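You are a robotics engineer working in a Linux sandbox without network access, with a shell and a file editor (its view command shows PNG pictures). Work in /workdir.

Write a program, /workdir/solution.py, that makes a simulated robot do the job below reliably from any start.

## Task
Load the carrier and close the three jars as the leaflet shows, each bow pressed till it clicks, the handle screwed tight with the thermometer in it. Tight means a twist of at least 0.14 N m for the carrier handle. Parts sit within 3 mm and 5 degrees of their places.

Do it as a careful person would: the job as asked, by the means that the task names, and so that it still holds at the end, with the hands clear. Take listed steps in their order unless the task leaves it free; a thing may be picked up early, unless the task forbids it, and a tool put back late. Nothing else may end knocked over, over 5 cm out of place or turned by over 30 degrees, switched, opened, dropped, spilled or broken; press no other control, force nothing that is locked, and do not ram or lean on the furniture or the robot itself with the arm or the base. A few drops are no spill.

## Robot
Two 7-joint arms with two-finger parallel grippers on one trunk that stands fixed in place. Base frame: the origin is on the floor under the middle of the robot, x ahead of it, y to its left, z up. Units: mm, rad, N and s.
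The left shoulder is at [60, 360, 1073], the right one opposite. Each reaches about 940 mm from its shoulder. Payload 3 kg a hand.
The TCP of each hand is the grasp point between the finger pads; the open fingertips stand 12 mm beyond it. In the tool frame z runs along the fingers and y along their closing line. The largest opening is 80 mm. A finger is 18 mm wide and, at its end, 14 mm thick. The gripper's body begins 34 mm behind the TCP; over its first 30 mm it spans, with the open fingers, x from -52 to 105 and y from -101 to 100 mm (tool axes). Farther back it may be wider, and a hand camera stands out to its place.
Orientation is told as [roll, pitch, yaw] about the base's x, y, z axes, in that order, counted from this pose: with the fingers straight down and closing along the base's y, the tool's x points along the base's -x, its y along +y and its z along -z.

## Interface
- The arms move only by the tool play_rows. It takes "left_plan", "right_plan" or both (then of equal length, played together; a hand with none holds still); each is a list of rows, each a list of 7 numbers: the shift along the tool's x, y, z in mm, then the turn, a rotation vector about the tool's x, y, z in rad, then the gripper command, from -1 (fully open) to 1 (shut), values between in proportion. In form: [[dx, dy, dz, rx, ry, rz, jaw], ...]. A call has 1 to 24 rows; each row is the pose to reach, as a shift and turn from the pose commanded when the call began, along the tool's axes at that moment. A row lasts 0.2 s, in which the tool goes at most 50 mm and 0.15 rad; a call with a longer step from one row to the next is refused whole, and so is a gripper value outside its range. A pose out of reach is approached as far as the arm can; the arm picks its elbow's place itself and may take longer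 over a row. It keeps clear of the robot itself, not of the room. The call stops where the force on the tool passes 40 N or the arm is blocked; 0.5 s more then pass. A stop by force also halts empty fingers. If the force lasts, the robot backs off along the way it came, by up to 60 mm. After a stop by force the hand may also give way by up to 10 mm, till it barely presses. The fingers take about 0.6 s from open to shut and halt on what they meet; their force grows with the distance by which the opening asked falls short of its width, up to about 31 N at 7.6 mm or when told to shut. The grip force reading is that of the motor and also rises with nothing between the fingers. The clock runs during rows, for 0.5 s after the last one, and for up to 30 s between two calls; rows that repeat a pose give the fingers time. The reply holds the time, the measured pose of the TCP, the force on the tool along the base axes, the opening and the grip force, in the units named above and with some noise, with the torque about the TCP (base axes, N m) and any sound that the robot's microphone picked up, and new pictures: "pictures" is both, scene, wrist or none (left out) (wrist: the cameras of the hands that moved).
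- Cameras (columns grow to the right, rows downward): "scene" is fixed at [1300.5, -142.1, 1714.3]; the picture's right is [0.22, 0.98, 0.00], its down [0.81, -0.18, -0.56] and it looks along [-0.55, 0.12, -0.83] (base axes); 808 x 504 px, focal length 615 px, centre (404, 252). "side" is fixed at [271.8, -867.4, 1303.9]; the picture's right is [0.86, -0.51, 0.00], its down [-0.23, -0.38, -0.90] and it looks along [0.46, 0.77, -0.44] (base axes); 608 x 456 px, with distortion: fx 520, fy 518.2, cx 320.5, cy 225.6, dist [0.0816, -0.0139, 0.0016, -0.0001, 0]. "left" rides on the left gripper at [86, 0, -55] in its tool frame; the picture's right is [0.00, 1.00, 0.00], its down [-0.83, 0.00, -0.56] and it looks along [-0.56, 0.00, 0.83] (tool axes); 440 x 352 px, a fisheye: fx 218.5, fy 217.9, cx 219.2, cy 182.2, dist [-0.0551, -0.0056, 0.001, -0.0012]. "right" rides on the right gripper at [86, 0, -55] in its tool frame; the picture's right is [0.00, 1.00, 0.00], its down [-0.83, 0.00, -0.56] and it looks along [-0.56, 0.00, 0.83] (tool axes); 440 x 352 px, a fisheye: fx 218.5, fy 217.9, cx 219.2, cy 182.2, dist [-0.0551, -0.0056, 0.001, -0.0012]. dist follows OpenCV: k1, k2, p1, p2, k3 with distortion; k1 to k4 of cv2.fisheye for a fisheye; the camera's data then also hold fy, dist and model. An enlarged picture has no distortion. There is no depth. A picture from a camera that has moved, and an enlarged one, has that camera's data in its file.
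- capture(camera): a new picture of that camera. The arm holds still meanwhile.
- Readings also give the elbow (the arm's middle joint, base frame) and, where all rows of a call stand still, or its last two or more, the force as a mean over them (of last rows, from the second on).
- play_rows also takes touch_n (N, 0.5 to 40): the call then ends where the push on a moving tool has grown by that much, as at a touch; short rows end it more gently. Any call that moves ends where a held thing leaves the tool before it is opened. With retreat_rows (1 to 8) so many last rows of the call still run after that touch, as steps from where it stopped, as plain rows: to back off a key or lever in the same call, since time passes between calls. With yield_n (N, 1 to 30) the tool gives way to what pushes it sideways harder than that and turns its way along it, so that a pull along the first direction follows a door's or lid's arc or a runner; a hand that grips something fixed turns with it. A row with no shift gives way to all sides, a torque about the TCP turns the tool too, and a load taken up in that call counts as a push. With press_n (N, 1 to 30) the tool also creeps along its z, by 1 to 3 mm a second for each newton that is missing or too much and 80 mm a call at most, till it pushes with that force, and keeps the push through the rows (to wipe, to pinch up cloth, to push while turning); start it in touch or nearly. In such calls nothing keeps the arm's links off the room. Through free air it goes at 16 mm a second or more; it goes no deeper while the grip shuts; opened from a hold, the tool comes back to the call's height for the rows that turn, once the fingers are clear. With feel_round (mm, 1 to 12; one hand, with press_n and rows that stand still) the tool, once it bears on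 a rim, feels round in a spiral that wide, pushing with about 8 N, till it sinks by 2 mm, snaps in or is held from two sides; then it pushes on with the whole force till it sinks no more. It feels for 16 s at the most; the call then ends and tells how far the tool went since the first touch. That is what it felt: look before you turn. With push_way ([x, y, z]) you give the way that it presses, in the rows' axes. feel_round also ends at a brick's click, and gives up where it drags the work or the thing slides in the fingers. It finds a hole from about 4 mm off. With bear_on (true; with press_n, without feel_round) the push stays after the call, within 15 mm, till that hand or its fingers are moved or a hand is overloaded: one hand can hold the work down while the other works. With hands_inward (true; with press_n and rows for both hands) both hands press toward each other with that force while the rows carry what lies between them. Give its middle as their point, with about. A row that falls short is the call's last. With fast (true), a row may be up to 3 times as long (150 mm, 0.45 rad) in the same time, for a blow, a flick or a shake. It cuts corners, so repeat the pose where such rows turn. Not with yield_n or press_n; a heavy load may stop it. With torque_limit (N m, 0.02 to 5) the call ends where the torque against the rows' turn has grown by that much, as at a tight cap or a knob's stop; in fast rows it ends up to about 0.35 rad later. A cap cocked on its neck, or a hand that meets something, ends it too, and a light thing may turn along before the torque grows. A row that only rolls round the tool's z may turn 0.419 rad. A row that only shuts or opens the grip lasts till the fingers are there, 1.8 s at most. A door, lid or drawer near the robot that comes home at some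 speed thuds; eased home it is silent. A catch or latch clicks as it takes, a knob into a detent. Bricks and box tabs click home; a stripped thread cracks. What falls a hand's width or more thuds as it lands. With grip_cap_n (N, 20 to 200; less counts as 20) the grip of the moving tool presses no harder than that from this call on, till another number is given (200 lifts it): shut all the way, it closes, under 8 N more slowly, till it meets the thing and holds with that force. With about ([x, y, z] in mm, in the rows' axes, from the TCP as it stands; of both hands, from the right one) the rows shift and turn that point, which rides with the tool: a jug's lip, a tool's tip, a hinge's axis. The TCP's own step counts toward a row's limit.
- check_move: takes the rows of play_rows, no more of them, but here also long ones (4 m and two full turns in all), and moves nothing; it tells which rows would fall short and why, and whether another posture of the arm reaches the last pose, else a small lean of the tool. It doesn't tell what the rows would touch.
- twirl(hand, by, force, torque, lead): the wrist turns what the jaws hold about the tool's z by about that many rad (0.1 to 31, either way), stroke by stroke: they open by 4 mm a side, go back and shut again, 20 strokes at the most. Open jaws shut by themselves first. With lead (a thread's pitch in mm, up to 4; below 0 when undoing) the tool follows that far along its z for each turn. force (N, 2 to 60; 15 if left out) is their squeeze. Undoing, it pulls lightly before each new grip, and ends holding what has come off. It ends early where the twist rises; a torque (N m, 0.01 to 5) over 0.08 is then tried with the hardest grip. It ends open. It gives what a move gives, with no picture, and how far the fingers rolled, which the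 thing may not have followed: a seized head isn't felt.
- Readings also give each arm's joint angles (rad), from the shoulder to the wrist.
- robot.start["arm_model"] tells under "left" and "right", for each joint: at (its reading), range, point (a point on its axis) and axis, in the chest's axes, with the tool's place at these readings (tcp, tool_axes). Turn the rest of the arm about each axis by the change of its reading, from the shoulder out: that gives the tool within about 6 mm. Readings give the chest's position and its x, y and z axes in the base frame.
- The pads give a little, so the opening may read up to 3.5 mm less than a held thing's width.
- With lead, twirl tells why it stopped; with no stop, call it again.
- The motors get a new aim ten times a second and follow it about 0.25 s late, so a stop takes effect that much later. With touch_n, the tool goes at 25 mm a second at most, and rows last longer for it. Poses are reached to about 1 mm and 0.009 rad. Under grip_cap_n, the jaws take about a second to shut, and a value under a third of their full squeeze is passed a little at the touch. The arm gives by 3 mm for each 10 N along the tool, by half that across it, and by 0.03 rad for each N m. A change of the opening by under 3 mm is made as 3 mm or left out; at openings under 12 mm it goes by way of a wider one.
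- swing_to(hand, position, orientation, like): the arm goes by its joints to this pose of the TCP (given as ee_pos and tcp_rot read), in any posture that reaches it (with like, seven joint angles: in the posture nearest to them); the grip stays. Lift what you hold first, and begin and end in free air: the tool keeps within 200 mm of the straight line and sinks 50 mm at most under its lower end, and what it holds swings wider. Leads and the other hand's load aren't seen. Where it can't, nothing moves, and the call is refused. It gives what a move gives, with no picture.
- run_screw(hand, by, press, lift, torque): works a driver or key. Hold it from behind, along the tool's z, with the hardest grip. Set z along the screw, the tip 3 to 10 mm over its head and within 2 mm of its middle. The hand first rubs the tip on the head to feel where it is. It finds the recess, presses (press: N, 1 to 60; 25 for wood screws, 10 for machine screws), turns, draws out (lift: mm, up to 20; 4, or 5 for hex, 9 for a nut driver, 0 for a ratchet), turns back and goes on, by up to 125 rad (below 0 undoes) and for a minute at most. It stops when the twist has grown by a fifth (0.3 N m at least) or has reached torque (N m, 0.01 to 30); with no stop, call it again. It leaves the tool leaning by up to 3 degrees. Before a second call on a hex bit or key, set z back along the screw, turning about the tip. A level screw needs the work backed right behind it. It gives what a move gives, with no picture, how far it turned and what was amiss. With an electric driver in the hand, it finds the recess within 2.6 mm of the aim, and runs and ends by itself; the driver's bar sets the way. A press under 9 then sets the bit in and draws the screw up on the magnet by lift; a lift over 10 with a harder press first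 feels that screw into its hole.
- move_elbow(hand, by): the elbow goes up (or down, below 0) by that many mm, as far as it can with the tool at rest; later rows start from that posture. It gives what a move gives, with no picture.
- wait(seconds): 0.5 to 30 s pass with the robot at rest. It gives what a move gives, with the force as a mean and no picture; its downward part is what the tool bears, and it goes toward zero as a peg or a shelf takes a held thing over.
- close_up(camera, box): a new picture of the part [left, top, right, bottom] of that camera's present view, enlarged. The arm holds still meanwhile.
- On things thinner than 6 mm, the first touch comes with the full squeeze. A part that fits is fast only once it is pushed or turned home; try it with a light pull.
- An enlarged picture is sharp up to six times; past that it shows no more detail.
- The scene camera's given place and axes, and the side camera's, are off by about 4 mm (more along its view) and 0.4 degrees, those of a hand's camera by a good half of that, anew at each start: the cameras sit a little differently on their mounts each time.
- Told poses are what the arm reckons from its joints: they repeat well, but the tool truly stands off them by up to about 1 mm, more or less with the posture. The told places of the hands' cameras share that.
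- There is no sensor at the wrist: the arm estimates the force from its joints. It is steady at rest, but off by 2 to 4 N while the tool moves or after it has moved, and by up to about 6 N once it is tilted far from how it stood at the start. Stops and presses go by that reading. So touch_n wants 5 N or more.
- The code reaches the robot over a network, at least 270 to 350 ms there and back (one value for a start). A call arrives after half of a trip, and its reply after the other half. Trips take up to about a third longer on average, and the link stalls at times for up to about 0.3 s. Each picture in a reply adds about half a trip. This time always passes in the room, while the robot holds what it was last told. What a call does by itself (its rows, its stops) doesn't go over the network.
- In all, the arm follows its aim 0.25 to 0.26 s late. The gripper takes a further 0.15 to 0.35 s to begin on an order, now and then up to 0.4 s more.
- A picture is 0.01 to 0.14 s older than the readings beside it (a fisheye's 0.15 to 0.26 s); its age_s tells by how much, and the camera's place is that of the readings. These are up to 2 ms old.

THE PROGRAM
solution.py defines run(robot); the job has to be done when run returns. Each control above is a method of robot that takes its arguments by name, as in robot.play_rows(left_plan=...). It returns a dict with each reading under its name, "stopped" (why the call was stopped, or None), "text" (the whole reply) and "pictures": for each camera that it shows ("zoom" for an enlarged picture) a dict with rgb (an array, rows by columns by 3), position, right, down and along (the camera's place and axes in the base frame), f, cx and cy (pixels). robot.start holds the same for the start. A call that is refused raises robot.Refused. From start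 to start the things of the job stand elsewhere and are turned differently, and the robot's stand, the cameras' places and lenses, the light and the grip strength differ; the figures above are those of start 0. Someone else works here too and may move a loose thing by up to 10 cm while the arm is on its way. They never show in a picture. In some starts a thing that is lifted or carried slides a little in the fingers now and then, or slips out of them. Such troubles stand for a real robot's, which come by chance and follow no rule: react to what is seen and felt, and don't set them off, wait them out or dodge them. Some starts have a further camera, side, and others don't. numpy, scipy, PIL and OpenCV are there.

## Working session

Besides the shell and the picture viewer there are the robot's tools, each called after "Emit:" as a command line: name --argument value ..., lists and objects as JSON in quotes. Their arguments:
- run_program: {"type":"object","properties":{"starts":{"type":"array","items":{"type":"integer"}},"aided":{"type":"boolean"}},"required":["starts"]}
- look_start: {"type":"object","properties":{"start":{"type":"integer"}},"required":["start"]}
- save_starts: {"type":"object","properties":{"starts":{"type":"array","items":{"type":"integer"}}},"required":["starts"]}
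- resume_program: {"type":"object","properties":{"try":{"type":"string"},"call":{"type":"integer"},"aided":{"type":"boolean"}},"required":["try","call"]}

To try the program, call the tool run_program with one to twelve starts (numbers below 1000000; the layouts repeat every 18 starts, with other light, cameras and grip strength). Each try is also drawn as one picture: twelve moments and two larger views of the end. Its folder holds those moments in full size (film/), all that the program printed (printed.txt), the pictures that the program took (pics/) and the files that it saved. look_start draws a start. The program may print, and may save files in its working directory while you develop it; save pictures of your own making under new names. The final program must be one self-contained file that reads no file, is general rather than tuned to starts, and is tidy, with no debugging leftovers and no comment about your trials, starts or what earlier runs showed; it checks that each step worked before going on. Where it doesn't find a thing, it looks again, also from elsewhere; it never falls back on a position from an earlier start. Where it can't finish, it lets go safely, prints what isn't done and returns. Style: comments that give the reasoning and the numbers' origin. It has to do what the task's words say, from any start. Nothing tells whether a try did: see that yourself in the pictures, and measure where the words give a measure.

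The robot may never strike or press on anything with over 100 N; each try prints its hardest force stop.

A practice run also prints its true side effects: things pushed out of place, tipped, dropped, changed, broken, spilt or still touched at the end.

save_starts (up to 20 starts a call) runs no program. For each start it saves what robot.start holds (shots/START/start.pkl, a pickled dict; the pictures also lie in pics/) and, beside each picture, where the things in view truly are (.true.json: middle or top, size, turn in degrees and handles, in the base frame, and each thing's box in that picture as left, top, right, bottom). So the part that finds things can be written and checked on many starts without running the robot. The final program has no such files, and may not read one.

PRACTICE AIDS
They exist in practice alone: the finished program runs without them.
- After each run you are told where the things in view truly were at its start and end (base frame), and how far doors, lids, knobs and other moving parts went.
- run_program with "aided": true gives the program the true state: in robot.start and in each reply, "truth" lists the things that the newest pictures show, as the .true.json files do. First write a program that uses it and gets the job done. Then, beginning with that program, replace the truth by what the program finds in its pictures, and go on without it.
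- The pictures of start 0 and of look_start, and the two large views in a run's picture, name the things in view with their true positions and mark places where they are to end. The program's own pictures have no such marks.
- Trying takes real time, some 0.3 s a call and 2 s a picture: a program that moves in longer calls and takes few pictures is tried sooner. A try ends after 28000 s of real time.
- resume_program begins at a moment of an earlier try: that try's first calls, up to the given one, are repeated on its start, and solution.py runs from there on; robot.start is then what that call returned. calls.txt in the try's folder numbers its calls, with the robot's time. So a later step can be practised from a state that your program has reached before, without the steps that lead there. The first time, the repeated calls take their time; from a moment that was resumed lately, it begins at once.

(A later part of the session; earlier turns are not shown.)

```bash
cd /workdir && cat src/p1_geom.py src/p2_shapes.py src/p6_grasps.py
```

```text
"""Load a jar carrier as its leaflet shows: jars, rubber rings, lids, spring bows, handle, thermometer.

The hand cameras do all the seeing: the outlines of the parts' models are fitted to the edges in
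enlarged pictures. After a survey of the table, the carrier is slid to where both arms reach it.
Then its seats are filled in the leaflet's order, and each part is looked at before it counts as
mounted. Every step is chosen anew from what is known, so a part that has slipped or been moved
is simply looked for and taken again.

Units are mm, rad and N, in the robot's base frame.
"""
import itertools
from dataclasses import dataclass, field
from functools import lru_cache

import cv2
import numpy as np
from scipy.spatial import cKDTree
from scipy.spatial.transform import Rotation

# ---------------------------------------------------------------- geometry

DEG = np.pi / 180
EX, EY, UP = np.eye(3)


def turn(vector):
    """The rotation matrix of a rotation vector."""
    return Rotation.from_rotvec(vector).as_matrix()


def turn_of(matrix):
    """The rotation vector of a rotation matrix."""
    return Rotation.from_matrix(matrix).as_rotvec()


def unit(v):
    return v / np.maximum(np.linalg.norm(v, axis=-1, keepdims=True), 1e-9)


def wrap(angle, period=2 * np.pi):
    return (angle + period / 2) % period - period / 2


def heading(v):
    return np.arctan2(v[1], v[0])


def level(angle):
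    """The level unit vector with this heading."""
    return np.array([np.cos(angle), np.sin(angle), 0.0])


def apart(a, b):
    """The level distance between two points."""
    return float(np.hypot(a[0] - b[0], a[1] - b[1]))


def grid(*ticks):
    """All combinations of the ticks, one to a row."""
    return np.stack(np.meshgrid(*ticks, indexing="ij"), -1).reshape(-1, len(ticks))


def angle_between(R, S):
    """The angle of the turn from one orientation to another."""
    return np.arccos(np.clip(((R * S).sum() - 1) / 2, -1, 1))


def from_point(points, point):
    """The level distances of the points from another."""
    return np.hypot(*(points - point)[:, :2].T)


def from_stretch(points, a, b):
    """The level distances of the points from the stretch a-b."""
    way, offsets = (b - a)[:2], points[:, :2] - a[:2]
    share = np.clip(offsets @ way / max(way @ way, 1e-9), 0, 1)
    return np.linalg.norm(offsets - share[:, None] * way, axis=1)


def shortest_turn(a, b):
    """The smallest rotation vector that takes direction a to direction b."""
    axis = np.cross(a, b)
    return unit(axis) * np.arctan2(np.linalg.norm(axis), a @ b)


class Pose:
    """A place and an orientation (columns: the axes); a @ b chains them."""

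    def __init__(self, p=(0, 0, 0), R=np.eye(3)):
        self.p, self.R = np.array(p, float), np.array(R, float)

    def __matmul__(self, other):
        return Pose(self.p + self.R @ other.p, self.R @ other.R)

    def __call__(self, points):
        return np.asarray(points, float) @ self.R.T + self.p

    def inv(self):
        return Pose(-self.R.T @ self.p, self.R.T)

    def local(self, points):
        return (np.asarray(points, float) - self.p) @ self.R

    def moved(self, shift):
        return Pose(self.p + shift, self.R)

    def raised(self, height):
        return self.moved(height * UP)

    def at_least(self, z):
        return self.raised(max(0, z - self.p[2]))

    def turned(self, vector, about):
        R = turn(vector)
        return Pose(about + R @ (self.p - about), R @ self.R)


class Box:
    """A box by its middle, its size and its axes."""

    def __init__(self, middle, size, R=np.eye(3)):
        self.pose, self.half = Pose(middle, R), np.array(size, float) / 2

    def cross(self, pose, points, ways, margin):
        """For rays point + t way: the t at which each enters and leaves the solid, grown by the margin."""
        frame = pose @ self.pose
        d = ways @ frame.R
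        return self.span(frame.local(points), np.where(np.abs(d) < 1e-4, 1e-4, d), margin)

    def span(self, a, d, margin):
        half = np.maximum(self.half + margin, 0.01)
        t0, t1 = (-half - a) / d, (half - a) / d
        return np.minimum(t0, t1).max(1), np.maximum(t0, t1).min(1)

    def skin(self, step):
        """Points on the surface, at most `step` apart."""
        points = grid(*[np.linspace(-1, 1, int(np.ceil(2 * h / step)) + 1) for h in self.half])
        return self.pose(points[np.abs(points).max(1) == 1] * self.half)


class Cylinder(Box):
    """A cylinder along z, from z0 to z1."""

    def __init__(self, radius, z0, z1, at=(0, 0)):
        super().__init__((at[0], at[1], (z0 + z1) / 2), (2 * radius, 2 * radius, z1 - z0))

    def span(self, a, d, margin):
        radius, _, half = np.maximum(self.half + margin, 0.01).T
        dd, ad = (d[:, :2] ** 2).sum(1), (a[:, :2] * d[:, :2]).sum(1)
        gap = ad ** 2 - dd * ((a[:, :2] ** 2).sum(1) - radius ** 2)
        root = np.sqrt(np.maximum(gap, 0))
        t0, t1 = (-half - a[:, 2]) / d[:, 2], (half - a[:, 2]) / d[:, 2]
        enter = np.maximum((-ad - root) / dd, np.minimum(t0, t1))
        return np.where(gap > 0, enter, np.inf), np.minimum((root - ad) / dd, np.maximum(t0, t1))

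    def skin(self, step):
        radius, _, half = self.half
        rows = np.linspace(-half, half, int(np.ceil(2 * half / step)) + 1)
        return self.pose(np.vstack([circle(radius, z, step=step)[0] for z in rows]))


def hidden(points, eye, screens, margin):
    """Which of the points lie behind one of the (pose, solid) pairs, each grown by the margin."""
    hit = np.zeros(len(points), bool)
    for pose, solid in screens:
        enter, leave = solid.cross(pose, points, eye - points, margin)
        hit |= np.maximum(enter, 0) < np.minimum(leave, 1)
    return hit


def circle(radius, z, at=(0, 0), step=2.0):
    """Points and tangents along a circle about z."""
    a = np.linspace(0, 2 * np.pi, max(12, int(2 * np.pi * radius / step)), endpoint=False)
    c, s = np.cos(a), np.sin(a)
    return np.stack([at[0] + radius * c, at[1] + radius * s, z + 0 * a], 1), np.stack([-s, c, 0 * a], 1)


def line(a, b, step=2.0):
    """Points and tangents along a straight edge."""
    a, b = np.array(a, float), np.array(b, float)
    n = max(1, round(np.linalg.norm(b - a) / step))
    return a + (b - a) * (np.arange(n)[:, None] + 0.5) / n, np.tile(unit(b - a), (n, 1))


# ---------------------------------------------------------------- the parts
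# All sizes (mm) are measured in enlarged pictures. A part's frame is that of its place in the
# finished job: z points up and the origin is the point that it rests on.

TABLE = 740.5
WORK_X, WORK_Y = (500, 1010), (-700, 700)       # the part of the table that the arms reach
ROUND = 48                                      # a round part is gripped and placed at so many turns about its axis


@dataclass(eq=False)
class Shape:
    name: str
    count: int                                  # how many of them there are
    symmetry: int                               # it looks the same at so many turns about z
    solids: list                                # what a hand must keep clear of
    edges: list = field(default_factory=list)   # what shows in a picture wherever it is seen from
    walls: list = field(default_factory=list)   # (radius, z0, z1) of round walls that show two flanks
    opaque: list = None                         # what hides its edges; the solids, unless it is glass or hollow

    def __post_init__(self):
        if self.opaque is None:
            self.opaque = self.solids
        self.spins = [Pose(R=R) for R in round_turns(self.symmetry)]
        self.skins = [solid.skin(6) for solid in self.solids]
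        self.skin = np.vstack(self.skins)
        self.wire = np.vstack([points for points, _ in self.edges] or self.skins)
        self.middle = (self.skin.min(0) + self.skin.max(0)) / 2
        self.radius = np.linalg.norm(self.skin - self.middle, axis=1).max()

    def spun_like(self, pose, R):
        """Of the poses that look the same as this one, that which is turned most like R."""
        return min((pose @ spin for spin in self.spins), key=lambda spun: angle_between(spun.R, R))

    def askew(self, a, b):
        """The angle between two poses, as far as it shows."""
        if self.symmetry == ROUND:
            return np.linalg.norm(shortest_turn(a.R[:, 2], b.R[:, 2]))
        return angle_between(self.spun_like(a, b.R).R, b.R)

    def alike(self, a, b, distance):
        return apart(a(self.middle), b(self.middle)) < distance and self.askew(a, b) < 20 * DEG


def round_turns(count):
    return [turn(UP * 2 * np.pi * k / count) for k in range(count)]


def rectangle(x0, x1, y, z, step):
    corners = [(x0, -y, z), (x1, -y, z), (x1, y, z), (x0, y, z)]
    return [line(corners[i - 1], corners[i], step) for i in range(4)]


def bow_shape():
    """A strip 12 wide and 1.2 thick: feet with hooks, legs, shoulders, and a hump in the middle."""
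    half = [(31.33, -24.3), (29.56, -22.6), (30.78, -20.4), (30.74, -0.96), (28.35, 1.18),
            (11.06, 0), (7.58, 2.85), (7.57, 11.84), (5.15, 14.35)]
    path = np.array([(x, 0, z) for x, z in half] + [(-x, 0, z) for x, z in half[::-1]])
    strip, edges = [], [line(end - 6 * EY, end + 6 * EY, 1.5) for end in path[[0, -1]]]
    for a, b in zip(path, path[1:]):
        along = unit(b - a)
        out = np.cross(along, EY)
        strip.append(Box((a + b) / 2, (np.linalg.norm(b - a), 12, 1.2), np.column_stack([along, EY, out])))
        edges += [line(a + shift, b + shift, 1.5) for shift in grid([-6, 6], [-0.6, 0.6]) @ (EY, out)]
    return Shape("bow", 3, 2, [Box((0, 0, -11.4), (64, 12, 26.4)), Box((0, 0, 8), (16.4, 12, 14))], edges, opaque=strip)


CUPS = [56 * level(a * DEG) for a in (90, 210, 330)]
PLATE = 92
CARRIER = Shape(
    "carrier", 1, 3,
    [Cylinder(PLATE, 0, 5), Cylinder(12, 5, 13), Cylinder(4, 13, 23)] + [Cylinder(32.5, 5, 20, c) for c in CUPS],
    [circle(PLATE, 5, step=3), circle(12, 13)] + [circle(r, 20, c, 4) for c in CUPS for r in (30.5, 32.5)])
JAR = Shape(
    "jar", 3, ROUND, [Cylinder(26.3, 0, 63), Cylinder(29.2, 63, 67), Cylinder(22, 67, 76)],
    [circle(19.45, 73, step=1), circle(26, 60), circle(29.2, 67, step=4), circle(24.5, 4.2, step=1.5)],
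    [(26, 20, 60), (19.45, 65, 73)],
    [Cylinder(24.5, 4.2, 6), Cylinder(26, 6, 60), Cylinder(22.7, 60, 63), Cylinder(19.4, 60, 73)])
FLANGE = 67 * UP
RING = Shape(
    "ring", 3, ROUND, [Cylinder(29, 0, 3)], [circle(r, z) for r in (23.05, 29) for z in (0, 3)],
    opaque=[Box(R @ (26, 0, 1.5), (5.6, 10, 3), R) for R in round_turns(16)])
LID = Shape(
    "lid", 3, ROUND, [Cylinder(28.7, 0, 13)],
    [circle(28.7, 6.1), circle(27, 12.2), circle(16.5, 12), circle(19.6, 12), circle(23.2, 6, step=4),
     circle(28.7, 0, step=4)], opaque=[])
BOW = bow_shape()
HANDLE = Shape(
    "handle", 1, ROUND, [Cylinder(12, 0, 12), Cylinder(8, 12, 104), Cylinder(15.6, 105, 129)],
    [circle(12, 0), circle(12, 12), circle(15.5, 106, step=3), circle(15.6, 128), circle(5.3, 130)],
    [(12, 0, 12), (7.8, 12, 104), (15.6, 106, 128)])
THERMOMETER = Shape(
    "thermometer", 1, ROUND, [Cylinder(2.7, 2, 70), Cylinder(21, 71.5, 82)],
    [circle(21, 72), circle(21, 82), line((-1, 0, 0), (1, 0, 0))], [(2.7, 4, 70), (21, 72, 82)])
BOARD = Shape(
    "board", 1, 1, [Box((0, 0, 4), (220, 280, 8)), Cylinder(12, 8, 50, (60, 60)), Cylinder(3.5, 8, 21, (60, -60))]
    + [Box((x, 0, 12.5), (6, 260, 9)) for x in (-73, -37)],
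    rectangle(-110, 110, 140, 8, 6) + rectangle(-76, -70, 130, 17, 12) + rectangle(-40, -34, 130, 17, 12)
    + [circle(12, 50, (60, 60))])
# An A3 sheet that leans back by 27 degrees, with 8 mm to spare at each side; x points away from the reader.
LEAFLET = Shape("leaflet", 1, 1, [Box(turn(EY * 27 * DEG) @ (30, 0, 149), (60, 436, 298), turn(EY * 27 * DEG))])

# Colours as ranges of log(red / green), log(blue / green) and log(green), each less the table's.
# Wet fruit can glare white, so its range takes in steel.
COLOURS = {
    "table": ((-0.08, -0.08, -9), (0.05, 0.06, 9)),
    "fruit": ((0.14, -9, -0.9), (9, 0.2, 9)),
    "rubber": ((0.6, -9, -9), (9, 0.1, 9)),
    "not rubber": ((-9, -9, -9), (0.6, 9, 9)),
    "glass": ((0.02, 0.02, 0.1), (0.3, 0.3, 9)),
    "steel": ((0.04, -0.04, -9), (0.36, 0.3, 9)),
    "black": ((0.05, 0.03, -9), (0.4, 0.4, -0.12)),
    "wood": ((0.26, -0.35, -9), (0.6, -0.03, 9)),
}


@dataclass
class Lying:
    """One way in which a loose part may lie, and how it is searched for."""
    marks: list         # (colour, point of the part)
    height: float       # of the first mark over the table
    rests: list         # its orientations at heading 0
    headings: range     # to try, in degrees
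    loose: tuple        # how far a pose of the search may be off, as for refine
    match: float        # the least share of its outline that has to show
    step: float = 3.0
    patch: float = 0.0  # the first mark's colour has to fill a disc of this radius,
    reach: float = 2.5  # at most so far from the mark
    perched: bool = False


def on_side(rise):
    """Lying with its y up and its top end raised by so many degrees."""
    return turn(EX * (90 - rise) * DEG)


def ring_of(colour, radius, z, count=5):
    return [(colour, R @ (0, -radius, z)) for R in round_turns(count)]


def marks_of(colour, *points):
    return [(colour, point) for point in points]


# The parts that are easiest to tell come first; what they cover is left out of the later searches.
# Each part's first way is the usual one, the others come about by a fall.
UPRIGHT, UPSIDE_DOWN = [np.eye(3)], [on_side(-90)]
LYING = {
    CARRIER: [Lying([("steel", (0, 0, 5))] + ring_of("steel", 75, 5, 3), 5, UPRIGHT, range(0, 120, 5),
                    (5, 5, 3, 0, 0, 5), 0.55)],
    BOARD: [Lying(marks_of("wood", (0, 0, 8), (-95, 90, 8), (-95, -90, 8)), 8, UPRIGHT, range(0, 360, 3),
                  (5, 5, 0, 0, 0, 3), 0.6, 6.0)],
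    RING: [Lying(ring_of("rubber", 26, 3) + ring_of("not rubber", 12, 3), 16, UPRIGHT, range(1),
                 (5, 5, 8, 0, 0, 0), 0.8)],
    JAR: [Lying([("fruit", (0, 0, 73))] + ring_of("fruit", 14, 73), 73, UPRIGHT, range(1), (5, 5, 3, 0, 0, 0), 0.55),
          Lying([("rubber", (0, 0, 40))] + marks_of("fruit", (0, 0, 52), (0, 0, 20), (18, 0, 35), (-18, 0, 35)), 28,
                [on_side(2.7)], range(0, 360, 6), (5, 3, 5, 0, 5, 0), 0.5, patch=1, reach=24)],
    HANDLE: [Lying([("black", (0, 0, 117))] + marks_of("steel", (0, 0, 90), (0, 0, 50), (0, 0, 8)), 19, [on_side(2)],
                   range(0, 360, 3), (5, 5, 5, 4, 4, 0), 0.42),
             Lying(ring_of("black", 11, 128), 128, UPRIGHT, range(1), (5, 5, 5, 0, 0, 0), 0.55)],
    LID: [Lying([("glass", (0, 0, 6.5))] + ring_of("glass", 22, 6.5), 6.5, rests, range(1), (5, 5, 3, 0, 0, 0), 0.45)
          for rests in (UPRIGHT, UPSIDE_DOWN)],
    BOW: [Lying(marks_of("steel", (0, 6, 14.3), (30.8, 6, -18), (-30.8, 6, -18), (20, 6, 0.6), (-20, 6, 0.6)), 12,
                [on_side(0)], range(0, 360, 6), (5, 3, 5, 0, 5, 0), 0.48),
          Lying(marks_of("steel", (0, 0, 15), (16, 0, 1), (-16, 0, 1), (26, 0, 1), (-26, 0, 1)), 39.5,
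                UPRIGHT, range(0, 180, 6), (5, 5, 3, 0, 0, 5), 0.6, patch=3, reach=12),
          Lying(marks_of("steel", (0, 0, 14), (16, 0, 0), (-16, 0, 0), (26, 0, 0), (-26, 0, 0)), 2,
                UPSIDE_DOWN + [turn(EY * 29 * DEG) @ on_side(-90)],     # on its hump, or on hump and shoulder
                range(0, 360, 6), (5, 5, 3, 0, 0, 5), 0.6, patch=3, reach=12)],
    THERMOMETER: [Lying(marks_of("steel", (0, 0, 50), (10, 18, 77), (-10, 18, 77), (0, 0, 30), (0, 0, 8)), 19,
                        [on_side(0), on_side(15)], range(0, 360, 5), (5, 5, 5, 6, 6, 0), 0.5, patch=1),
                  Lying([("steel", (0, 0, 72))] + ring_of("steel", 15, 72), 10, UPSIDE_DOWN, range(1),
                        (5, 5, 5, 0, 0, 0), 0.6)],
}


def aslant(shape, marks, tilts, levels, match):
    """The ways in which a round part may lean on others, with its lowest point at one of these levels."""
    return [Lying([(marks[0][0], shape.middle)] + marks[1:], height - (R @ (shape.skin - shape.middle).T)[2].min(), [R],
                  range(0, 360 if tilt else 1, 15), (6, 6, 6, 8, 8, 0), match, patch=1, reach=30, perched=True)
            for tilt in tilts for R in [turn(EX * tilt * DEG)] for height in levels if height < 50 or tilt <= 30]


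# Rings, lids and jars are carried over the carrier, so they may come to rest on its plate, cups or jars.
ASLANT = {
    RING: aslant(RING, [("rubber", None)] + ring_of("rubber", 26, 1.5, 8), range(0, 91, 15), (2, 18, 76), 0.65),
    LID: aslant(LID, [("glass", None)] + ring_of("glass", 22, 9), range(0, 91, 15), (2, 18, 80), 0.55),
    JAR: aslant(JAR, [("rubber", None)] + marks_of("fruit", *grid([-15, 15], [0], [20, 55])),
                range(0, 106, 15), (3, 19), 0.55),
}


# ---------------------------------------------------------------- grasps and seats
# A part is put in its place from above, with a PLACE grasp. Bows, handle and thermometer lie on
# their sides, and after a fall a jar may too, or a lid on its top: one hand picks them up with a GIVE
# grasp and holds them out to the other. Where reach or room allow neither, a MOVE grasp first takes
# the part to a free spot.

PLACE, GIVE, MOVE = range(3)


@dataclass(eq=False)
class Grasp:
    role: int
    pose: Pose          # of the tool, in the part's frame
    spot: np.ndarray    # the point of the part between the pads
    across: np.ndarray  # the line along which they come to hold it
    width: float        # of the part there
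    opening: int
    play: float         # how much higher the hand may stay, to keep `gap` over what lies below
    gap: float
    cost: float


def pad_point(depth, angle):
    """The point of a leaning pad that is to meet a part's spot. The pad gets lowest with one corner,
    so a flat part (depth 8 or more) is taken with the middle of what reaches down beside it."""
    pad = grid(np.linspace(-9, 9, 37), [0], np.linspace(-12, 12, 49))
    low = pad @ turn(EY * angle * DEG)[2]
    return pad[low >= low.max() - 2 * (12 - depth)].mean(0) if depth >= 8 else depth * UP


def grasps(role, spots, closing, along, width, opening, depth, play, lean=0, gap=1.5, askew=22):
    """Grasps at these spots (best first), which lie `depth` beyond the TCP: either way round, and
    leaning by up to `lean` degrees about the closing line, which adds about 3.5 mm of reach a degree.
    A far, thin part may also be met so many degrees askew, as it turns into line when the fingers shut."""
    found, spots = [], np.array(spots, float)
    stances = [(angle, skew) for angle in range(-lean, lean + 1, 10) for skew in sorted({0, -askew, askew})
               if skew == 0 or abs(angle) >= 40 and width < 30]
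    for (rank, spot), y, (angle, skew) in itertools.product(enumerate(spots), (closing, -closing), stances):
        R = turn(along * skew * DEG) @ np.column_stack([np.cross(y, along), y, along]) @ turn(EY * angle * DEG)
        pose = Pose(spot - R @ pad_point(depth, angle), R)
        # A giving hand has to keep its camera out of the taking hand's way.
        keeps_role = abs(angle) <= 10 if role == PLACE else angle == 0 and y is closing
        found.append(Grasp(role if keeps_role else MOVE, pose, spot, y, width, opening + (12 if skew else 0), play, gap,
                           cost=10 * rank + abs(angle) + 3 * abs(skew)))
    return found


def both(x, z):
    return [(x, 0, z), (-x, 0, z)]


def on_axis(*heights):
    return [(0, 0, z) for z in heights]


GRASPS = {shape: [grasp for family in families for grasp in grasps(*family)] for shape, families in {
    # role, spots, closing line, way of the fingers, width, opening, depth, play, lean, gap, askew
    # By the wall of a cup, on the side away from the stud.
    CARRIER: [(MOVE, [CUPS[0] + 31 * level(a) + 16 * UP], level(a), -UP, 4, 20, 9, 0)
              for a in np.arange(0, 181, 30) * DEG],
    JAR: [(PLACE, on_axis(50), EY, -UP, 57, 76, 7, 4, 50),                             # the flange
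          (GIVE, on_axis(26), EX, -EY, 52, 76, 3, 4, 50)],                             # the belly
    # By its wall, so that it stays round, and with the fingertips no lower than the ring itself.
    RING: [(PLACE, [(0, 26, 1.5)], EY, -UP, 6, 20, 10.5, 1.5, 50, 0.3),
           (MOVE, [(0, 26, 1.5)], UP, -EY, 3, 16, 7, 1.5, 30)],                         # its faces
    LID: [(PLACE, on_axis(4), EY, -UP, 56, 74, 10, 1.5, 50),
          (GIVE, on_axis(4), EY, UP, 56, 74, 7, 3, 50),                                 # upside down
          (MOVE, [(13, 0, 4)], EY, -UP, 54, 74, 10, 1.5, 50),                           # short of its middle
          (MOVE, [(0, 0, 4), (13, 0, 4)], EY, -EX, 55, 74, 5, 2, 30),                   # from the side
          (MOVE, [(0, 24, 6)], UP, -EY, 12, 28, 7, 1.5, 30)],                           # its faces
    BOW: [(PLACE, [(0, 0, 9)], EX, -UP, 15, 32, 6.5, 1, 50),                            # the hump, from above
          (GIVE, [(0, 0, -11)], EX, -EY, 62.5, 78, 8, 3, 50),                           # across both legs
          (MOVE, [(0, 0, 13), (0, 0, 16)], EX, -EY, 15, 28, 8, 3, 50),                  # across the hump
          (MOVE, both(30.8, -14) + both(30.8, -19), EX, -EY, 2, 16, 8, 3, 50),          # one leg
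          (MOVE, both(30, -11.3) + both(34, -11.3), UP, -EY, 26, 40, 8, 3, 50),         # one leg, lengthwise
          (MOVE, both(19.3, 0.6), UP, -EY, 2, 16, 8, 3, 10),                            # one shoulder
          (MOVE, both(22, 1), EY, -UP, 12, 28, 5, 2, 50),                               # one shoulder, from above
          (MOVE, both(30.8, -17), EX, UP, 2, 22, 4, 2, 50),                             # one leg, upside down
          (MOVE, both(30.8, -17), EY, UP, 12, 28, 4, 2, 50)],                           # the same by its edges
    HANDLE: [(PLACE, [(0, 0, 117)], EY, -UP, 31, 50, 5, 2),                             # the knob
             (GIVE, on_axis(70, 52, 86, 32), EX, -EY, 15, 32, 4, 4, 50),                # the shaft
             (MOVE, on_axis(117), EX, -EY, 31, 48, 4, 4, 50),                           # the knob, from the side
             (MOVE, on_axis(6), EX, -EY, 24, 40, 6, 2, 50),                             # the foot
             (MOVE, [(0, 13.5, 117.5)], UP, -EY, 25, 42, 8.5, 1, 50, 1.5, 0)],          # the knob's ends
    THERMOMETER: [(PLACE, on_axis(77), EY, -UP, 42, 60, 3, 2),                          # the dial's rim
                  (GIVE, on_axis(48, 34, 20), EX, -EY, 5, 22, 5, 4, 40),                # the stem
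                  (MOVE, on_axis(22, 12), EX, -EY, 5, 22, 9, 3, 50),                    # the stem, just over the table
                  (MOVE, on_axis(77), EX, -EY, 42, 60, 4, 4, 60),                       # the rim, from the side
                  (MOVE, [(0, 13, 77)], UP, -EY, 11, 28, 5, 4, 50),                     # the dial's faces
                  (MOVE, on_axis(25), EX, unit(UP - 0.8 * EY), 5, 30, 4, 2, 10)],       # the stem, upside down
}.items()}

# How far off a part's pose may be (as for refine) when it lies anyhow, and when it has slid in the
# fingers (about the tool's axes: the pads leave x and z free).
ANYHOW = (4, 4, 4, 6, 6, 6)
IN_HAND = (2, 1, 2, 1.5, 2.5, 1.5)


def at_rest(shape, pose):
    """How far off the pose of a resting part may be. Long parts may lie with one end on the board."""
    vertical, long = np.abs(pose.R[2]) > 0.7, shape in (HANDLE, THERMOMETER)
    return np.concatenate([np.where(vertical, 0.5 + long, 4), np.where(vertical, 4, 4 * long)])


@dataclass(eq=False)
class Seat:
    shape: Shape
    pose: Pose          # in the carrier's frame
    entry: float        # how far over its seat the part first meets what guides it
    thing: Thing = None
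    fastened: bool = False  # whether the bow has clicked, or the handle got tight


THREAD = 5      # the handle comes to rest so far over its seat, where its thread begins


def seats():
    """The leaflet's steps in their order. It shows all three bows lying the same way."""
    stacks = [Seat(shape, Pose(cup + z * UP), entry)
              for shape, z, entry in ((JAR, 5, 15), (RING, 72, 9), (LID, 75, 6), (BOW, 88.5, 25)) for cup in CUPS]
    return stacks + [Seat(HANDLE, Pose(13 * UP), 10), Seat(THERMOMETER, Pose(73 * UP), 70)]
```

```bash
cd /workdir && cat src/p5_arm.py
```

```text
# ---------------------------------------------------------------- the arms

DOWN = np.diag([-1.0, 1.0, -1.0])       # the tool's axes at roll, pitch and yaw 0
CAMERA = Pose((86, 0, -55), unit(np.array([EY, (-0.826, 0, -0.564), (-0.564, 0, 0.826)])).T)
PALM = [Box((0, 0, -67), (64, 204, 66)), Box((-42, 0, -67), (20, 60, 66))]
CAMERA_BOX = Box((68, 0, -56), (74, 50, 40))
BODY_POINTS = np.vstack([solid.skin(16) for solid in PALM + [CAMERA_BOX]])
# From the arm's model: the wrist's centre lies 207 mm up the tool and 88 mm towards the shoulder,
# and the stretched arm puts it 719 mm from there. 6 mm are kept in hand.
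WRIST_BACK, WRIST_ASIDE, STRETCH = 207, 88, 713
# A hand travels this high over the table, which clears a jar (76) that someone has moved.
TRAVEL_FLOOR = 78
TRAVEL_GAP = 10
# Joint angles with the elbow up and in the plane of the arm, and the last joint in the middle of its range.
EASY_POSTURE = [0, 0.3, 0, 1.9, 0, 1.0, -0.8]


def fingers(opening):
    return [solid for side in (-1, 1) for solid in (
        Box((0, side * (opening / 2 + 7), -3), (18, 14, 30)), Box((0, side * (opening / 2 + 14), -24), (22, 26, 24)))]


@lru_cache(maxsize=None)
def finger_points(opening):
    return np.vstack([solid.skin(7) for solid in fingers(opening)])


def lean_of(pose):
    """The angle between the fingers and straight down."""
    return np.arccos(np.clip(-pose.R[2, 2], -1, 1))


def drawn_back(tool, by=60):
    return tool @ Pose((0, 0, -by))


class Link:
    """The robot, with its latest readings."""

    def __init__(self, robot):
        self.robot, self.readings = robot, dict(robot.start)

    def call(self, name, **arguments):
        try:
            reply = getattr(self.robot, name)(**arguments)
        except self.robot.Refused as refusal:
            raise Trouble(f"{name} was refused: {refusal}") from None
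        self.readings.update(reply)
        return reply


class Arm:
    def __init__(self, link, world, name):
        self.link, self.world, self.name = link, world, name
        self.side = 1 if name == "left" else -1
        self.shoulder = np.add(link.readings["chest position"], link.readings["arm_model"][name]["point"][0])
        # Far enough out for the upper arm to lean forward: while it stands upright, the posture drifts.
        self.home = Pose((620, 540 * self.side, 1000), turn(-self.side * np.pi / 2 * UP) @ DOWN)
        self.aim = self.pose        # the pose that the robot was last told to hold; rows count from it
        self.opening = 80           # as last told; 0 while it grips
        self.lens = Pose()          # where the camera truly is, seen from its told place
        self.load = self.grasp = None
        self.tries = 0              # how often the load has been brought to its place since it was gripped

    def reading(self, name):
        return self.link.readings[f"{self.name}_{name}"]

    @property
    def pose(self):
        return Pose(self.reading("ee_pos"), Rotation.from_euler("xyz", self.reading("tcp_rot")).as_matrix() @ DOWN)

    # -- what the arm can do

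    def wrist(self, pose):
        """The wrist's centre, and the direction from the tool's axis to it."""
        z = pose.R[:, 2]
        on_axis = pose.p - WRIST_BACK * z
        inward = self.shoulder - on_axis
        aside = unit(inward - z * (inward @ z))
        return on_axis + WRIST_ASIDE * aside, aside

    def stretch(self, pose):
        return np.linalg.norm(self.wrist(pose)[0] - self.shoulder)

    def twist(self, pose):
        """How far the last joint stands from the middle of its range, which lies 45 degrees off."""
        x, y, _ = self.wrist(pose)[1] @ pose.R
        return wrap(np.arctan2(y, x) + self.side * 45 * DEG)

    def reaches(self, pose):
        """The last joint has 164 degrees either way, of which 150 are used."""
        return self.stretch(pose) < STRETCH and abs(self.twist(pose)) < 150 * DEG

    def hull(self, pose, opening, margin):
        """Points on the outside of hand, wrist and forearm, and the margin that each needs sideways.
        Wrist and forearm are about 120 mm thick: points 60 mm under their axis stand for them."""
        wrist = self.wrist(pose)[0]
        axis = [pose((0, 0, -130)), pose((0, 0, -WRIST_BACK)), wrist, wrist + 100 * unit(self.shoulder - wrist)]
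        groups = [pose(finger_points(opening)), pose(BODY_POINTS), axis - 60 * UP]
        return np.vstack(groups), margin + np.repeat([0.0, 6.0, 60.0], [len(points) for points in groups])

    def room(self, pose, opening, margin, skip=()):
        return self.world.room(*self.hull(pose, opening, margin), skip)

    def travel_height(self, poses, opening, floor=TRAVEL_FLOOR):
        """The least height of the TCP at which hand and load clear all things at each of these poses."""
        flats = [pose.raised(-pose.p[2]) for pose in poses]
        points, margins = (np.concatenate(x) for x in zip(*(self.hull(flat, opening, 16) for flat in flats)))
        room = self.world.room(points, margins, [self.load], floor)
        if self.load:
            points = np.vstack([(flat @ self.load.offset)(self.load.shape.skin[::3]) for flat in flats])
            margins = np.full(len(points), 16.0)
            room = min(room, self.world.room(points, margins, [self.load], min(floor, TRAVEL_FLOOR / 2)))
        return TRAVEL_GAP - room

    def low_height(self, pose, opening):
        """The same, but over a floor only as high as the parts that someone may have moved there (by 100 mm)."""
        near = [thing for thing in self.world.parts() if not thing.base and apart(thing.middle, pose.p) < 250]
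        tallest = max([thing.skin[:, 2].max() - TABLE for thing in near] + [15])
        floor = TRAVEL_FLOOR if self.world.lacks(JAR) else min(tallest, TRAVEL_FLOOR)
        return self.travel_height([pose], opening, floor)

    def span(self):
        """The gap between the fingers, whether they are open or grip."""
        return self.opening or round(self.reading("gripper_width"))

    # -- moving

    def split(self, pose):
        """The orientation as a yaw, counted so that a sweep stays in the last joint's range, and a lean."""
        lean = shortest_turn(-UP, pose.R[:, 2])
        yawed = turn(-lean) @ pose.R @ DOWN
        middle = heading(pose.p - self.shoulder) - self.side * 45 * DEG
        return middle + wrap(heading(yawed[:, 0]) - middle), lean @ yawed

    def way(self, a, b, step):
        """Poses from a (left out) to b, a row apart. What is gripped upright stays so all along.
        Where a turning, leaning hand would get out of reach, the way bends towards the shoulder."""
        (yaw_a, lean_a), (yaw_b, lean_b) = self.split(a), self.split(b)
        turning = abs(yaw_b - yaw_a) + np.linalg.norm(lean_b - lean_a)
        limit = max(STRETCH, self.stretch(a), self.stretch(b))

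        def at(t):
            R = turn((yaw_a + t * (yaw_b - yaw_a)) * UP) @ turn(lean_a + t * (lean_b - lean_a)) @ DOWN
            pose = Pose(a.p + t * (b.p - a.p), R)
            return pose.moved(1.1 * max(0, self.stretch(pose) - limit) * level(heading(self.shoulder - pose.p)))

        for count in itertools.count(int(np.ceil(max(np.linalg.norm(b.p - a.p) / step, turning / 0.13, 1)))):
            poses = [at(t) for t in np.arange(count + 1) / count]
            if np.linalg.norm(np.diff([pose.p for pose in poses], axis=0), axis=1).max() < 1.1 * step:
                return poses[1:]

    def follow(self, poses, **stops):
        """Play the poses as rows. Tells whether one of the stops that were asked for ended them."""
        for first in range(0, len(poses), 20):      # 20 rows turn by less than half a turn
            rows = [[*self.aim.local(pose.p).tolist(), *turn_of(self.aim.R.T @ pose.R).tolist(), 1 - self.opening / 40]
                    for pose in poses[first:first + 20]]
            reply = self.link.call("play_rows", **{f"{self.name}_plan": rows}, **stops)
            self.aim = poses[first + len(rows) - 1]
            give = np.linalg.norm(self.reading("wrist_force"))      # a stretched arm gives by up to 0.7 mm a newton
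            short = np.linalg.norm(self.pose.p - self.aim.p) > 10 + give or angle_between(self.pose.R, self.aim.R) > 0.1
            if reply["stopped"] or short or "press_n" in stops:
                self.aim = self.pose
            self.check_hold(reply["stopped"])
            if reply["stopped"] and stops and "passed its limit" not in reply["stopped"]:
                return True
            if reply["stopped"] or short and "press_n" not in stops:
                raise Trouble(reply["stopped"] or f"the {self.name} arm fell short")
        return False

    def glide(self, *corners):
        """Go through free air. A sharp corner is played twice, so that the arm doesn't cut it."""
        poses = [self.aim]
        for corner in corners:
            leg = corner.p - poses[-1].p
            if np.linalg.norm(leg) > 0.05 or angle_between(poses[-1].R, corner.R) > 0.002:
                if len(poses) > 1 and unit(leg) @ unit(poses[-1].p - poses[-2].p) < 0.7:
                    poses.append(poses[-1])
                poses += self.way(poses[-1], corner, 25 if self.load else 40)
        if len(poses) > 1:
            self.follow(poses[1:])
            # After a stop the aim is known from one reading only, and the servo leaves that about
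            # 0.5 mm off. So each free move corrects the aim by a part of what it misses.
            miss = self.pose.p - self.aim.p
            share = 0.3 if np.linalg.norm(miss) < 2 else 1.0
            self.aim = self.aim.turned(share * turn_of(self.pose.R @ self.aim.R.T), self.aim.p).moved(share * miss)

    def settle(self, goal):
        """Glide to the goal, and again till the reading lies within 0.5 mm of it."""
        for _ in range(4):
            self.glide(goal)
            if np.linalg.norm(self.pose.p - goal.p) < 0.5:
                break

    def travel(self, goal):
        """Go up, across, and down as near to the goal as is safe without feeling the way."""
        height = self.travel_height([self.aim] + self.way(self.aim, goal, 25), self.span())
        lowest = self.travel_height([goal], self.span())
        self.glide(self.aim.at_least(height), goal.at_least(height), goal.at_least(lowest))

    def carry(self, goal):
        """The same with a load. That goes no higher than it has to, so that it doesn't bounce far if it slips:
        up and down once, by ramps that begin a step ahead of what they clear."""
        way = [self.aim] + self.way(self.aim, goal, 19)
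        needs = np.array([self.low_height(pose, self.span()) for pose in way])
        hill = np.minimum(np.maximum.accumulate(needs), np.maximum.accumulate(needs[::-1])[::-1])
        steps = np.abs(np.subtract.outer(range(len(way)), range(len(way))))
        heights = (hill - 16 * np.maximum(steps - 1, 0)).max(1)
        self.glide(*(pose.at_least(z) for pose, z in zip(way + [goal], [*heights, needs[-1]])))

    def feel(self, goal, force, step):
        """Go to the goal unless something is touched on the way; tells whether it was.
        The stop comes 0.25 s late, so the step sets how hard the touch gets."""
        return self.follow(self.way(self.aim, goal, step), touch_n=force)

    def withdraw(self):
        """Draw the open fingers back along their length."""
        self.glide(drawn_back(self.aim))

    def park(self):
        if np.linalg.norm(self.aim.p - self.home.p) > 5:
            self.travel(self.home)

    def straighten(self):
        """A leaning hand leaves the elbow out at the side, from where joints run into their stops.
        Raise it again, and if that doesn't do, swing into the usual posture."""
        if abs(self.reading("joint angles")[2]) > 1:
            self.park()
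            self.link.call("move_elbow", hand=self.name, by=300)
            if abs(self.reading("joint angles")[2]) > 1:
                self.link.call("swing_to", hand=self.name, position=self.home.p.tolist(), like=EASY_POSTURE,
                               orientation=Rotation.from_matrix(self.home.R @ DOWN).as_euler("xyz").tolist())
            self.aim = self.pose

    # -- the gripper

    def open(self, opening):
        if opening != self.opening:
            self.opening = opening
            self.follow([self.aim])

    def grip(self, thing, grasp):
        """Shut the fingers, and take the thing as the load if their gap is its width."""
        try:
            self.open(0)
            if abs(self.reading("gripper_width") - grasp.width) > 3.5:
                raise Trouble(f"the {self.name} hand missed the {thing.shape.name}")
        except Trouble:
            self.open(grasp.opening)
            raise
        self.load, self.grasp, self.tries = thing, grasp, 0
        thing.put(thing.shape.spun_like(thing.pose, self.pose.R @ grasp.pose.R.T), self)
        # The pads square and centre it.
        spot, across = thing.offset(grasp.spot), thing.offset.R @ grasp.across
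        thing.offset = thing.offset.turned(shortest_turn(across, EY), spot).moved(-spot[1] * EY)

    def check_hold(self, stopped):
        if self.load and ("left the tool" in (stopped or "") or self.reading("gripper_width") < self.grasp.width - 3.5):
            self.world.astray.append(self.load)
            self.release()
            raise Trouble(f"the {self.world.astray[-1].shape.name} slipped from the {self.name} hand")

    def release(self, opening=None):
        thing, self.load = self.load, None
        if thing and thing.base is self:
            thing.put(thing.pose, None)
        self.open(opening or self.grasp.opening)

    # -- the camera

    def screens(self, own_camera):
        return [(self.pose, solid) for solid in fingers(self.span()) + PALM + ([] if own_camera else [CAMERA_BOX])]

    def snap(self, box):
        picture = self.link.call("close_up", camera=self.name, box=box)["pictures"]["zoom"]
        axes = Rotation.from_matrix(np.column_stack([picture[k] for k in ("right", "down", "along")])).as_matrix()
        return View(picture, Pose(picture["position"], axes) @ self.lens)

    def look(self, points):
        """An enlarged picture of the square of the fisheye (f 218.5, k1 -0.055, 440 x 352) that shows the points."""
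        v = (self.pose @ CAMERA).local(points)
        angle = np.arctan2(np.linalg.norm(v[:, :2], axis=1), v[:, 2])[:, None]
        pixels = np.clip((219, 182) + 218.5 * angle * (1 - 0.055 * angle ** 2) * unit(v[:, :2]), (70, 30), (370, 330))
        half = max(np.ptp(pixels, axis=0).max() / 2, 37)        # 74 px are enlarged six times
        middle = np.clip((pixels.min(0) + pixels.max(0)) / 2, half, np.array((440, 352)) - half)
        return self.snap(np.rint([*(middle - half), *(middle + half)]).astype(int).tolist())
```

```bash
cd /workdir && cat src/p4_world.py
```

```text
# ---------------------------------------------------------------- what is known of the table


class Trouble(Exception):
    """A step didn't go as it should."""


class Thing:
    """A part. Its pose is kept relative to what bears it: a hand, another part, or (None) the table."""

    def __init__(self, shape, pose):
        self.shape, self.base, self.offset = shape, None, pose

    def put(self, pose, base):
        self.base, self.offset = base, base.pose.inv() @ pose if base else pose

    @property
    def pose(self):
        return self.base.pose @ self.offset if self.base else self.offset

    @property
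    def middle(self):
        return self.pose(self.shape.middle)

    @property
    def skin(self):
        return self.pose(self.shape.skin)


class World:
    def __init__(self):
        self.things = []
        self.top = None         # the outline of the table top
        self.mirages = []       # things as a wide picture showed them and a close one didn't
        self.astray = []        # things that have left a hand or their place and are still to be looked for

    def all(self, shape):
        return [thing for thing in self.things if thing.shape is shape]

    def parts(self):
        """The things that go on the carrier."""
        return [thing for thing in self.things if thing.shape not in (CARRIER, BOARD, LEAFLET)]

    def lacks(self, shape):
        return len(self.all(shape)) < shape.count

    def others(self, but):
        """All things but these, and but a ring that rides on one of these jars."""
        jars = [jar for jar in self.all(JAR) if jar in but]
        return [thing for thing in self.things if thing not in but and thing.base not in jars]

    def screens(self, but):
        """What may hide parts of this thing. A jar shows through the hole of the ring that rides on it."""
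        others = self.others([but])
        return [(thing.pose, solid) for thing in self.things if thing is not but
                for solid in (thing.shape.solids if thing in others else thing.shape.opaque)]

    def room(self, points, margins, skip=(), floor=0.0):
        """How far the points can sink before one meets a thing, or the height `floor` over the table.
        Each point keeps its margin sideways. Below 0, they have to rise by that much."""
        room = points[:, 2].min() - TABLE - floor
        for thing in self.others(skip):
            near = from_point(points, thing.middle) < thing.shape.radius + 1.5 * margins
            if near.any():
                for solid in thing.shape.solids:
                    enter, leave = solid.cross(thing.pose, points[near], -UP[None], margins[near, None])
                    room = np.min(enter + margins[near], where=enter < leave, initial=room)
        return room

    def rests(self, thing, pose):
        """The poses near this one in which the thing would lie still, the nearest turn first. A single
        picture tells the height to several mm only, so the thing is set down on each level that is near."""
        shape, found = thing.shape, []
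        on_plate = any(apart(carrier.middle, pose(shape.middle)) < PLATE
                       for carrier in self.all(CARRIER) if carrier is not thing)
        # On all that is there, on the board alone, or on the table or the carrier's plate: what to skip, and the floor.
        but_board = [other for other in self.things if other.shape is not BOARD]
        supports = (([thing], 0), (but_board, 0), (self.things, 5 * on_plate))
        for R in (R for lying in LYING[shape] for R in lying.rests):
            spun = max((pose @ spin for spin in shape.spins), key=lambda spun: round(spun.R[2] @ R[2], 6))
            tilt = shortest_turn(spun.R @ R[2], UP)
            if np.linalg.norm(tilt) < 20 * DEG:
                flat = spun.turned(tilt, spun(shape.middle))
                skin = flat(shape.skin)
                drops = {round(self.room(skin, np.ones(len(skin)), *support), 1) for support in supports}
                found += [(np.linalg.norm(tilt), drop, flat.raised(-drop)) for drop in drops if abs(drop) < 10]
        return [rest for _, _, rest in sorted(found, key=lambda rest: rest[:2])]

    def inland(self, places):
        """How far each place lies inside the edge of the table."""
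        return np.array([cv2.pointPolygonTest(self.top, (x, y), True) for x, y in places[:, :2].tolist()])

    def find_furniture(self, views):
        """The table top by its colour, and the leaflet by where it hides the far part of that."""
        xs, ys = np.arange(400.0, 1090, 5), np.arange(-800.0, 801, 5)
        points = grid(ys, xs, [TABLE])[:, (1, 0, 2)]
        seen, green = np.zeros((2, len(points)), bool)
        for view in views:
            pixels = view.project(points)
            seen |= view.inside(pixels)
            green |= view.inside(pixels) & (view.lookup(view.mask("table"), pixels) > 0)
        seen, green = seen.reshape(len(ys), -1), green.reshape(len(ys), -1)
        green = cv2.morphologyEx(green.astype(np.uint8), cv2.MORPH_OPEN, np.ones((3, 3), np.uint8)) > 0
        self.top = cv2.convexHull(points[green.ravel(), :2].astype(np.float32))
        # Where the green ends early, it ends at the sheet's foot or at one of its sides. The foot
        # is the line through most of those ends.
        ends = np.array([(xs[row][-1], y) for y, row, shown in zip(ys, green, seen[:, -1])
                         if shown and row.any() and not row[-4:].any()]).reshape(-1, 2)
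        lines = [(np.abs((ends - end) @ level(a)[:2]) < 5, a) for end in ends for a in np.arange(-40, 41) * DEG]
        on_foot, angle = max(lines, key=lambda line: line[0].sum(), default=(np.zeros(0), 0))
        self.things = [thing for thing in self.things if thing.shape is not LEAFLET]
        if on_foot.sum() >= 30:
            foot = ends[on_foot]
            self.things.append(Thing(LEAFLET, Pose((*(foot[0] + foot[-1]) / 2, TABLE), turn(angle * UP))))

    def sightings(self, views, shape, ways, but=None):
        """Where the pictures seem to show such a part, lying in one of these ways and not known yet; the best first.
        One picture leaves open how high a thing lies and which way it leans, so all of them have a say:
        by chance, up to about 0.35 of an outline matches."""
        known = [thing.pose(skin) for thing in self.things for skin in thing.shape.skins
                 if thing is not but and thing.shape is not BOARD and not (thing.shape is CARRIER and ways[-1].perched)]
        covers, screens = [view.cover(known) for view in views], self.screens(but)
        found = [(fit.match * fit.shown - lying.match, fit.pose, view)
                 for lying in ways for view, cover in zip(views, covers)
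                 for fit in search(view, shape, lying, cover) if fit.match >= lying.match]

        def evidence(margin, pose, own):
            fits = [refine(view, shape, pose, (2, 2, 2, 1, 1, 1), shape.middle, pose, 3, screens)
                    for view in views if view is not own]
            return margin + sum((fit.match - 0.35) * fit.shown ** 2 for fit in fits)

        found = sorted(found, key=lambda one: -one[0])[:30]
        return [pose for _, pose, _ in sorted(found, key=lambda one: -evidence(*one))]

    def find_part(self, views, shape, ways):
        """Search wide pictures for as many parts of this kind as are missing; tells whether none is left."""
        for pose in self.sightings(views, shape, ways) if self.lacks(shape) else ():
            thing = Thing(shape, pose)
            known_already = any(np.linalg.norm(thing.middle - other.middle) < 30 for other in self.all(shape))
            refuted = sum(mirage.shape is shape and shape.alike(pose, mirage.pose, 15) for mirage in self.mirages) >= 2
            if self.lacks(shape) and self.inland(thing.middle[None])[0] > 0 and not known_already and not refuted:
                if not ways[-1].perched:
                    thing.put((self.rests(thing, pose) + [pose])[0], None)
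                if self.can_lie(thing):
                    self.things.append(thing)
        return not self.lacks(shape)

    def can_lie(self, thing):
        """A part that lies on the carrier may look like one deep in its steel, and all sorts of
        round things look like a ring or lid on edge, which stands only where it has a jar to lean on."""
        others = [other for other in self.things if other.shape is not CARRIER]
        sunk = self.room(thing.skin, np.zeros(len(thing.skin)), others, floor=-20) < -12
        on_edge = thing.shape in (RING, LID) and abs(thing.pose.R[2, 2]) < np.cos(40 * DEG)
        return not sunk and not (on_edge and all(apart(jar.middle, thing.middle) > 70 for jar in self.all(JAR)))

    def refute(self, thing):
        """A close look has shown that the thing doesn't lie where it was thought to."""
        self.mirages.append(Thing(thing.shape, thing.pose))
        self.astray.append(thing)
```

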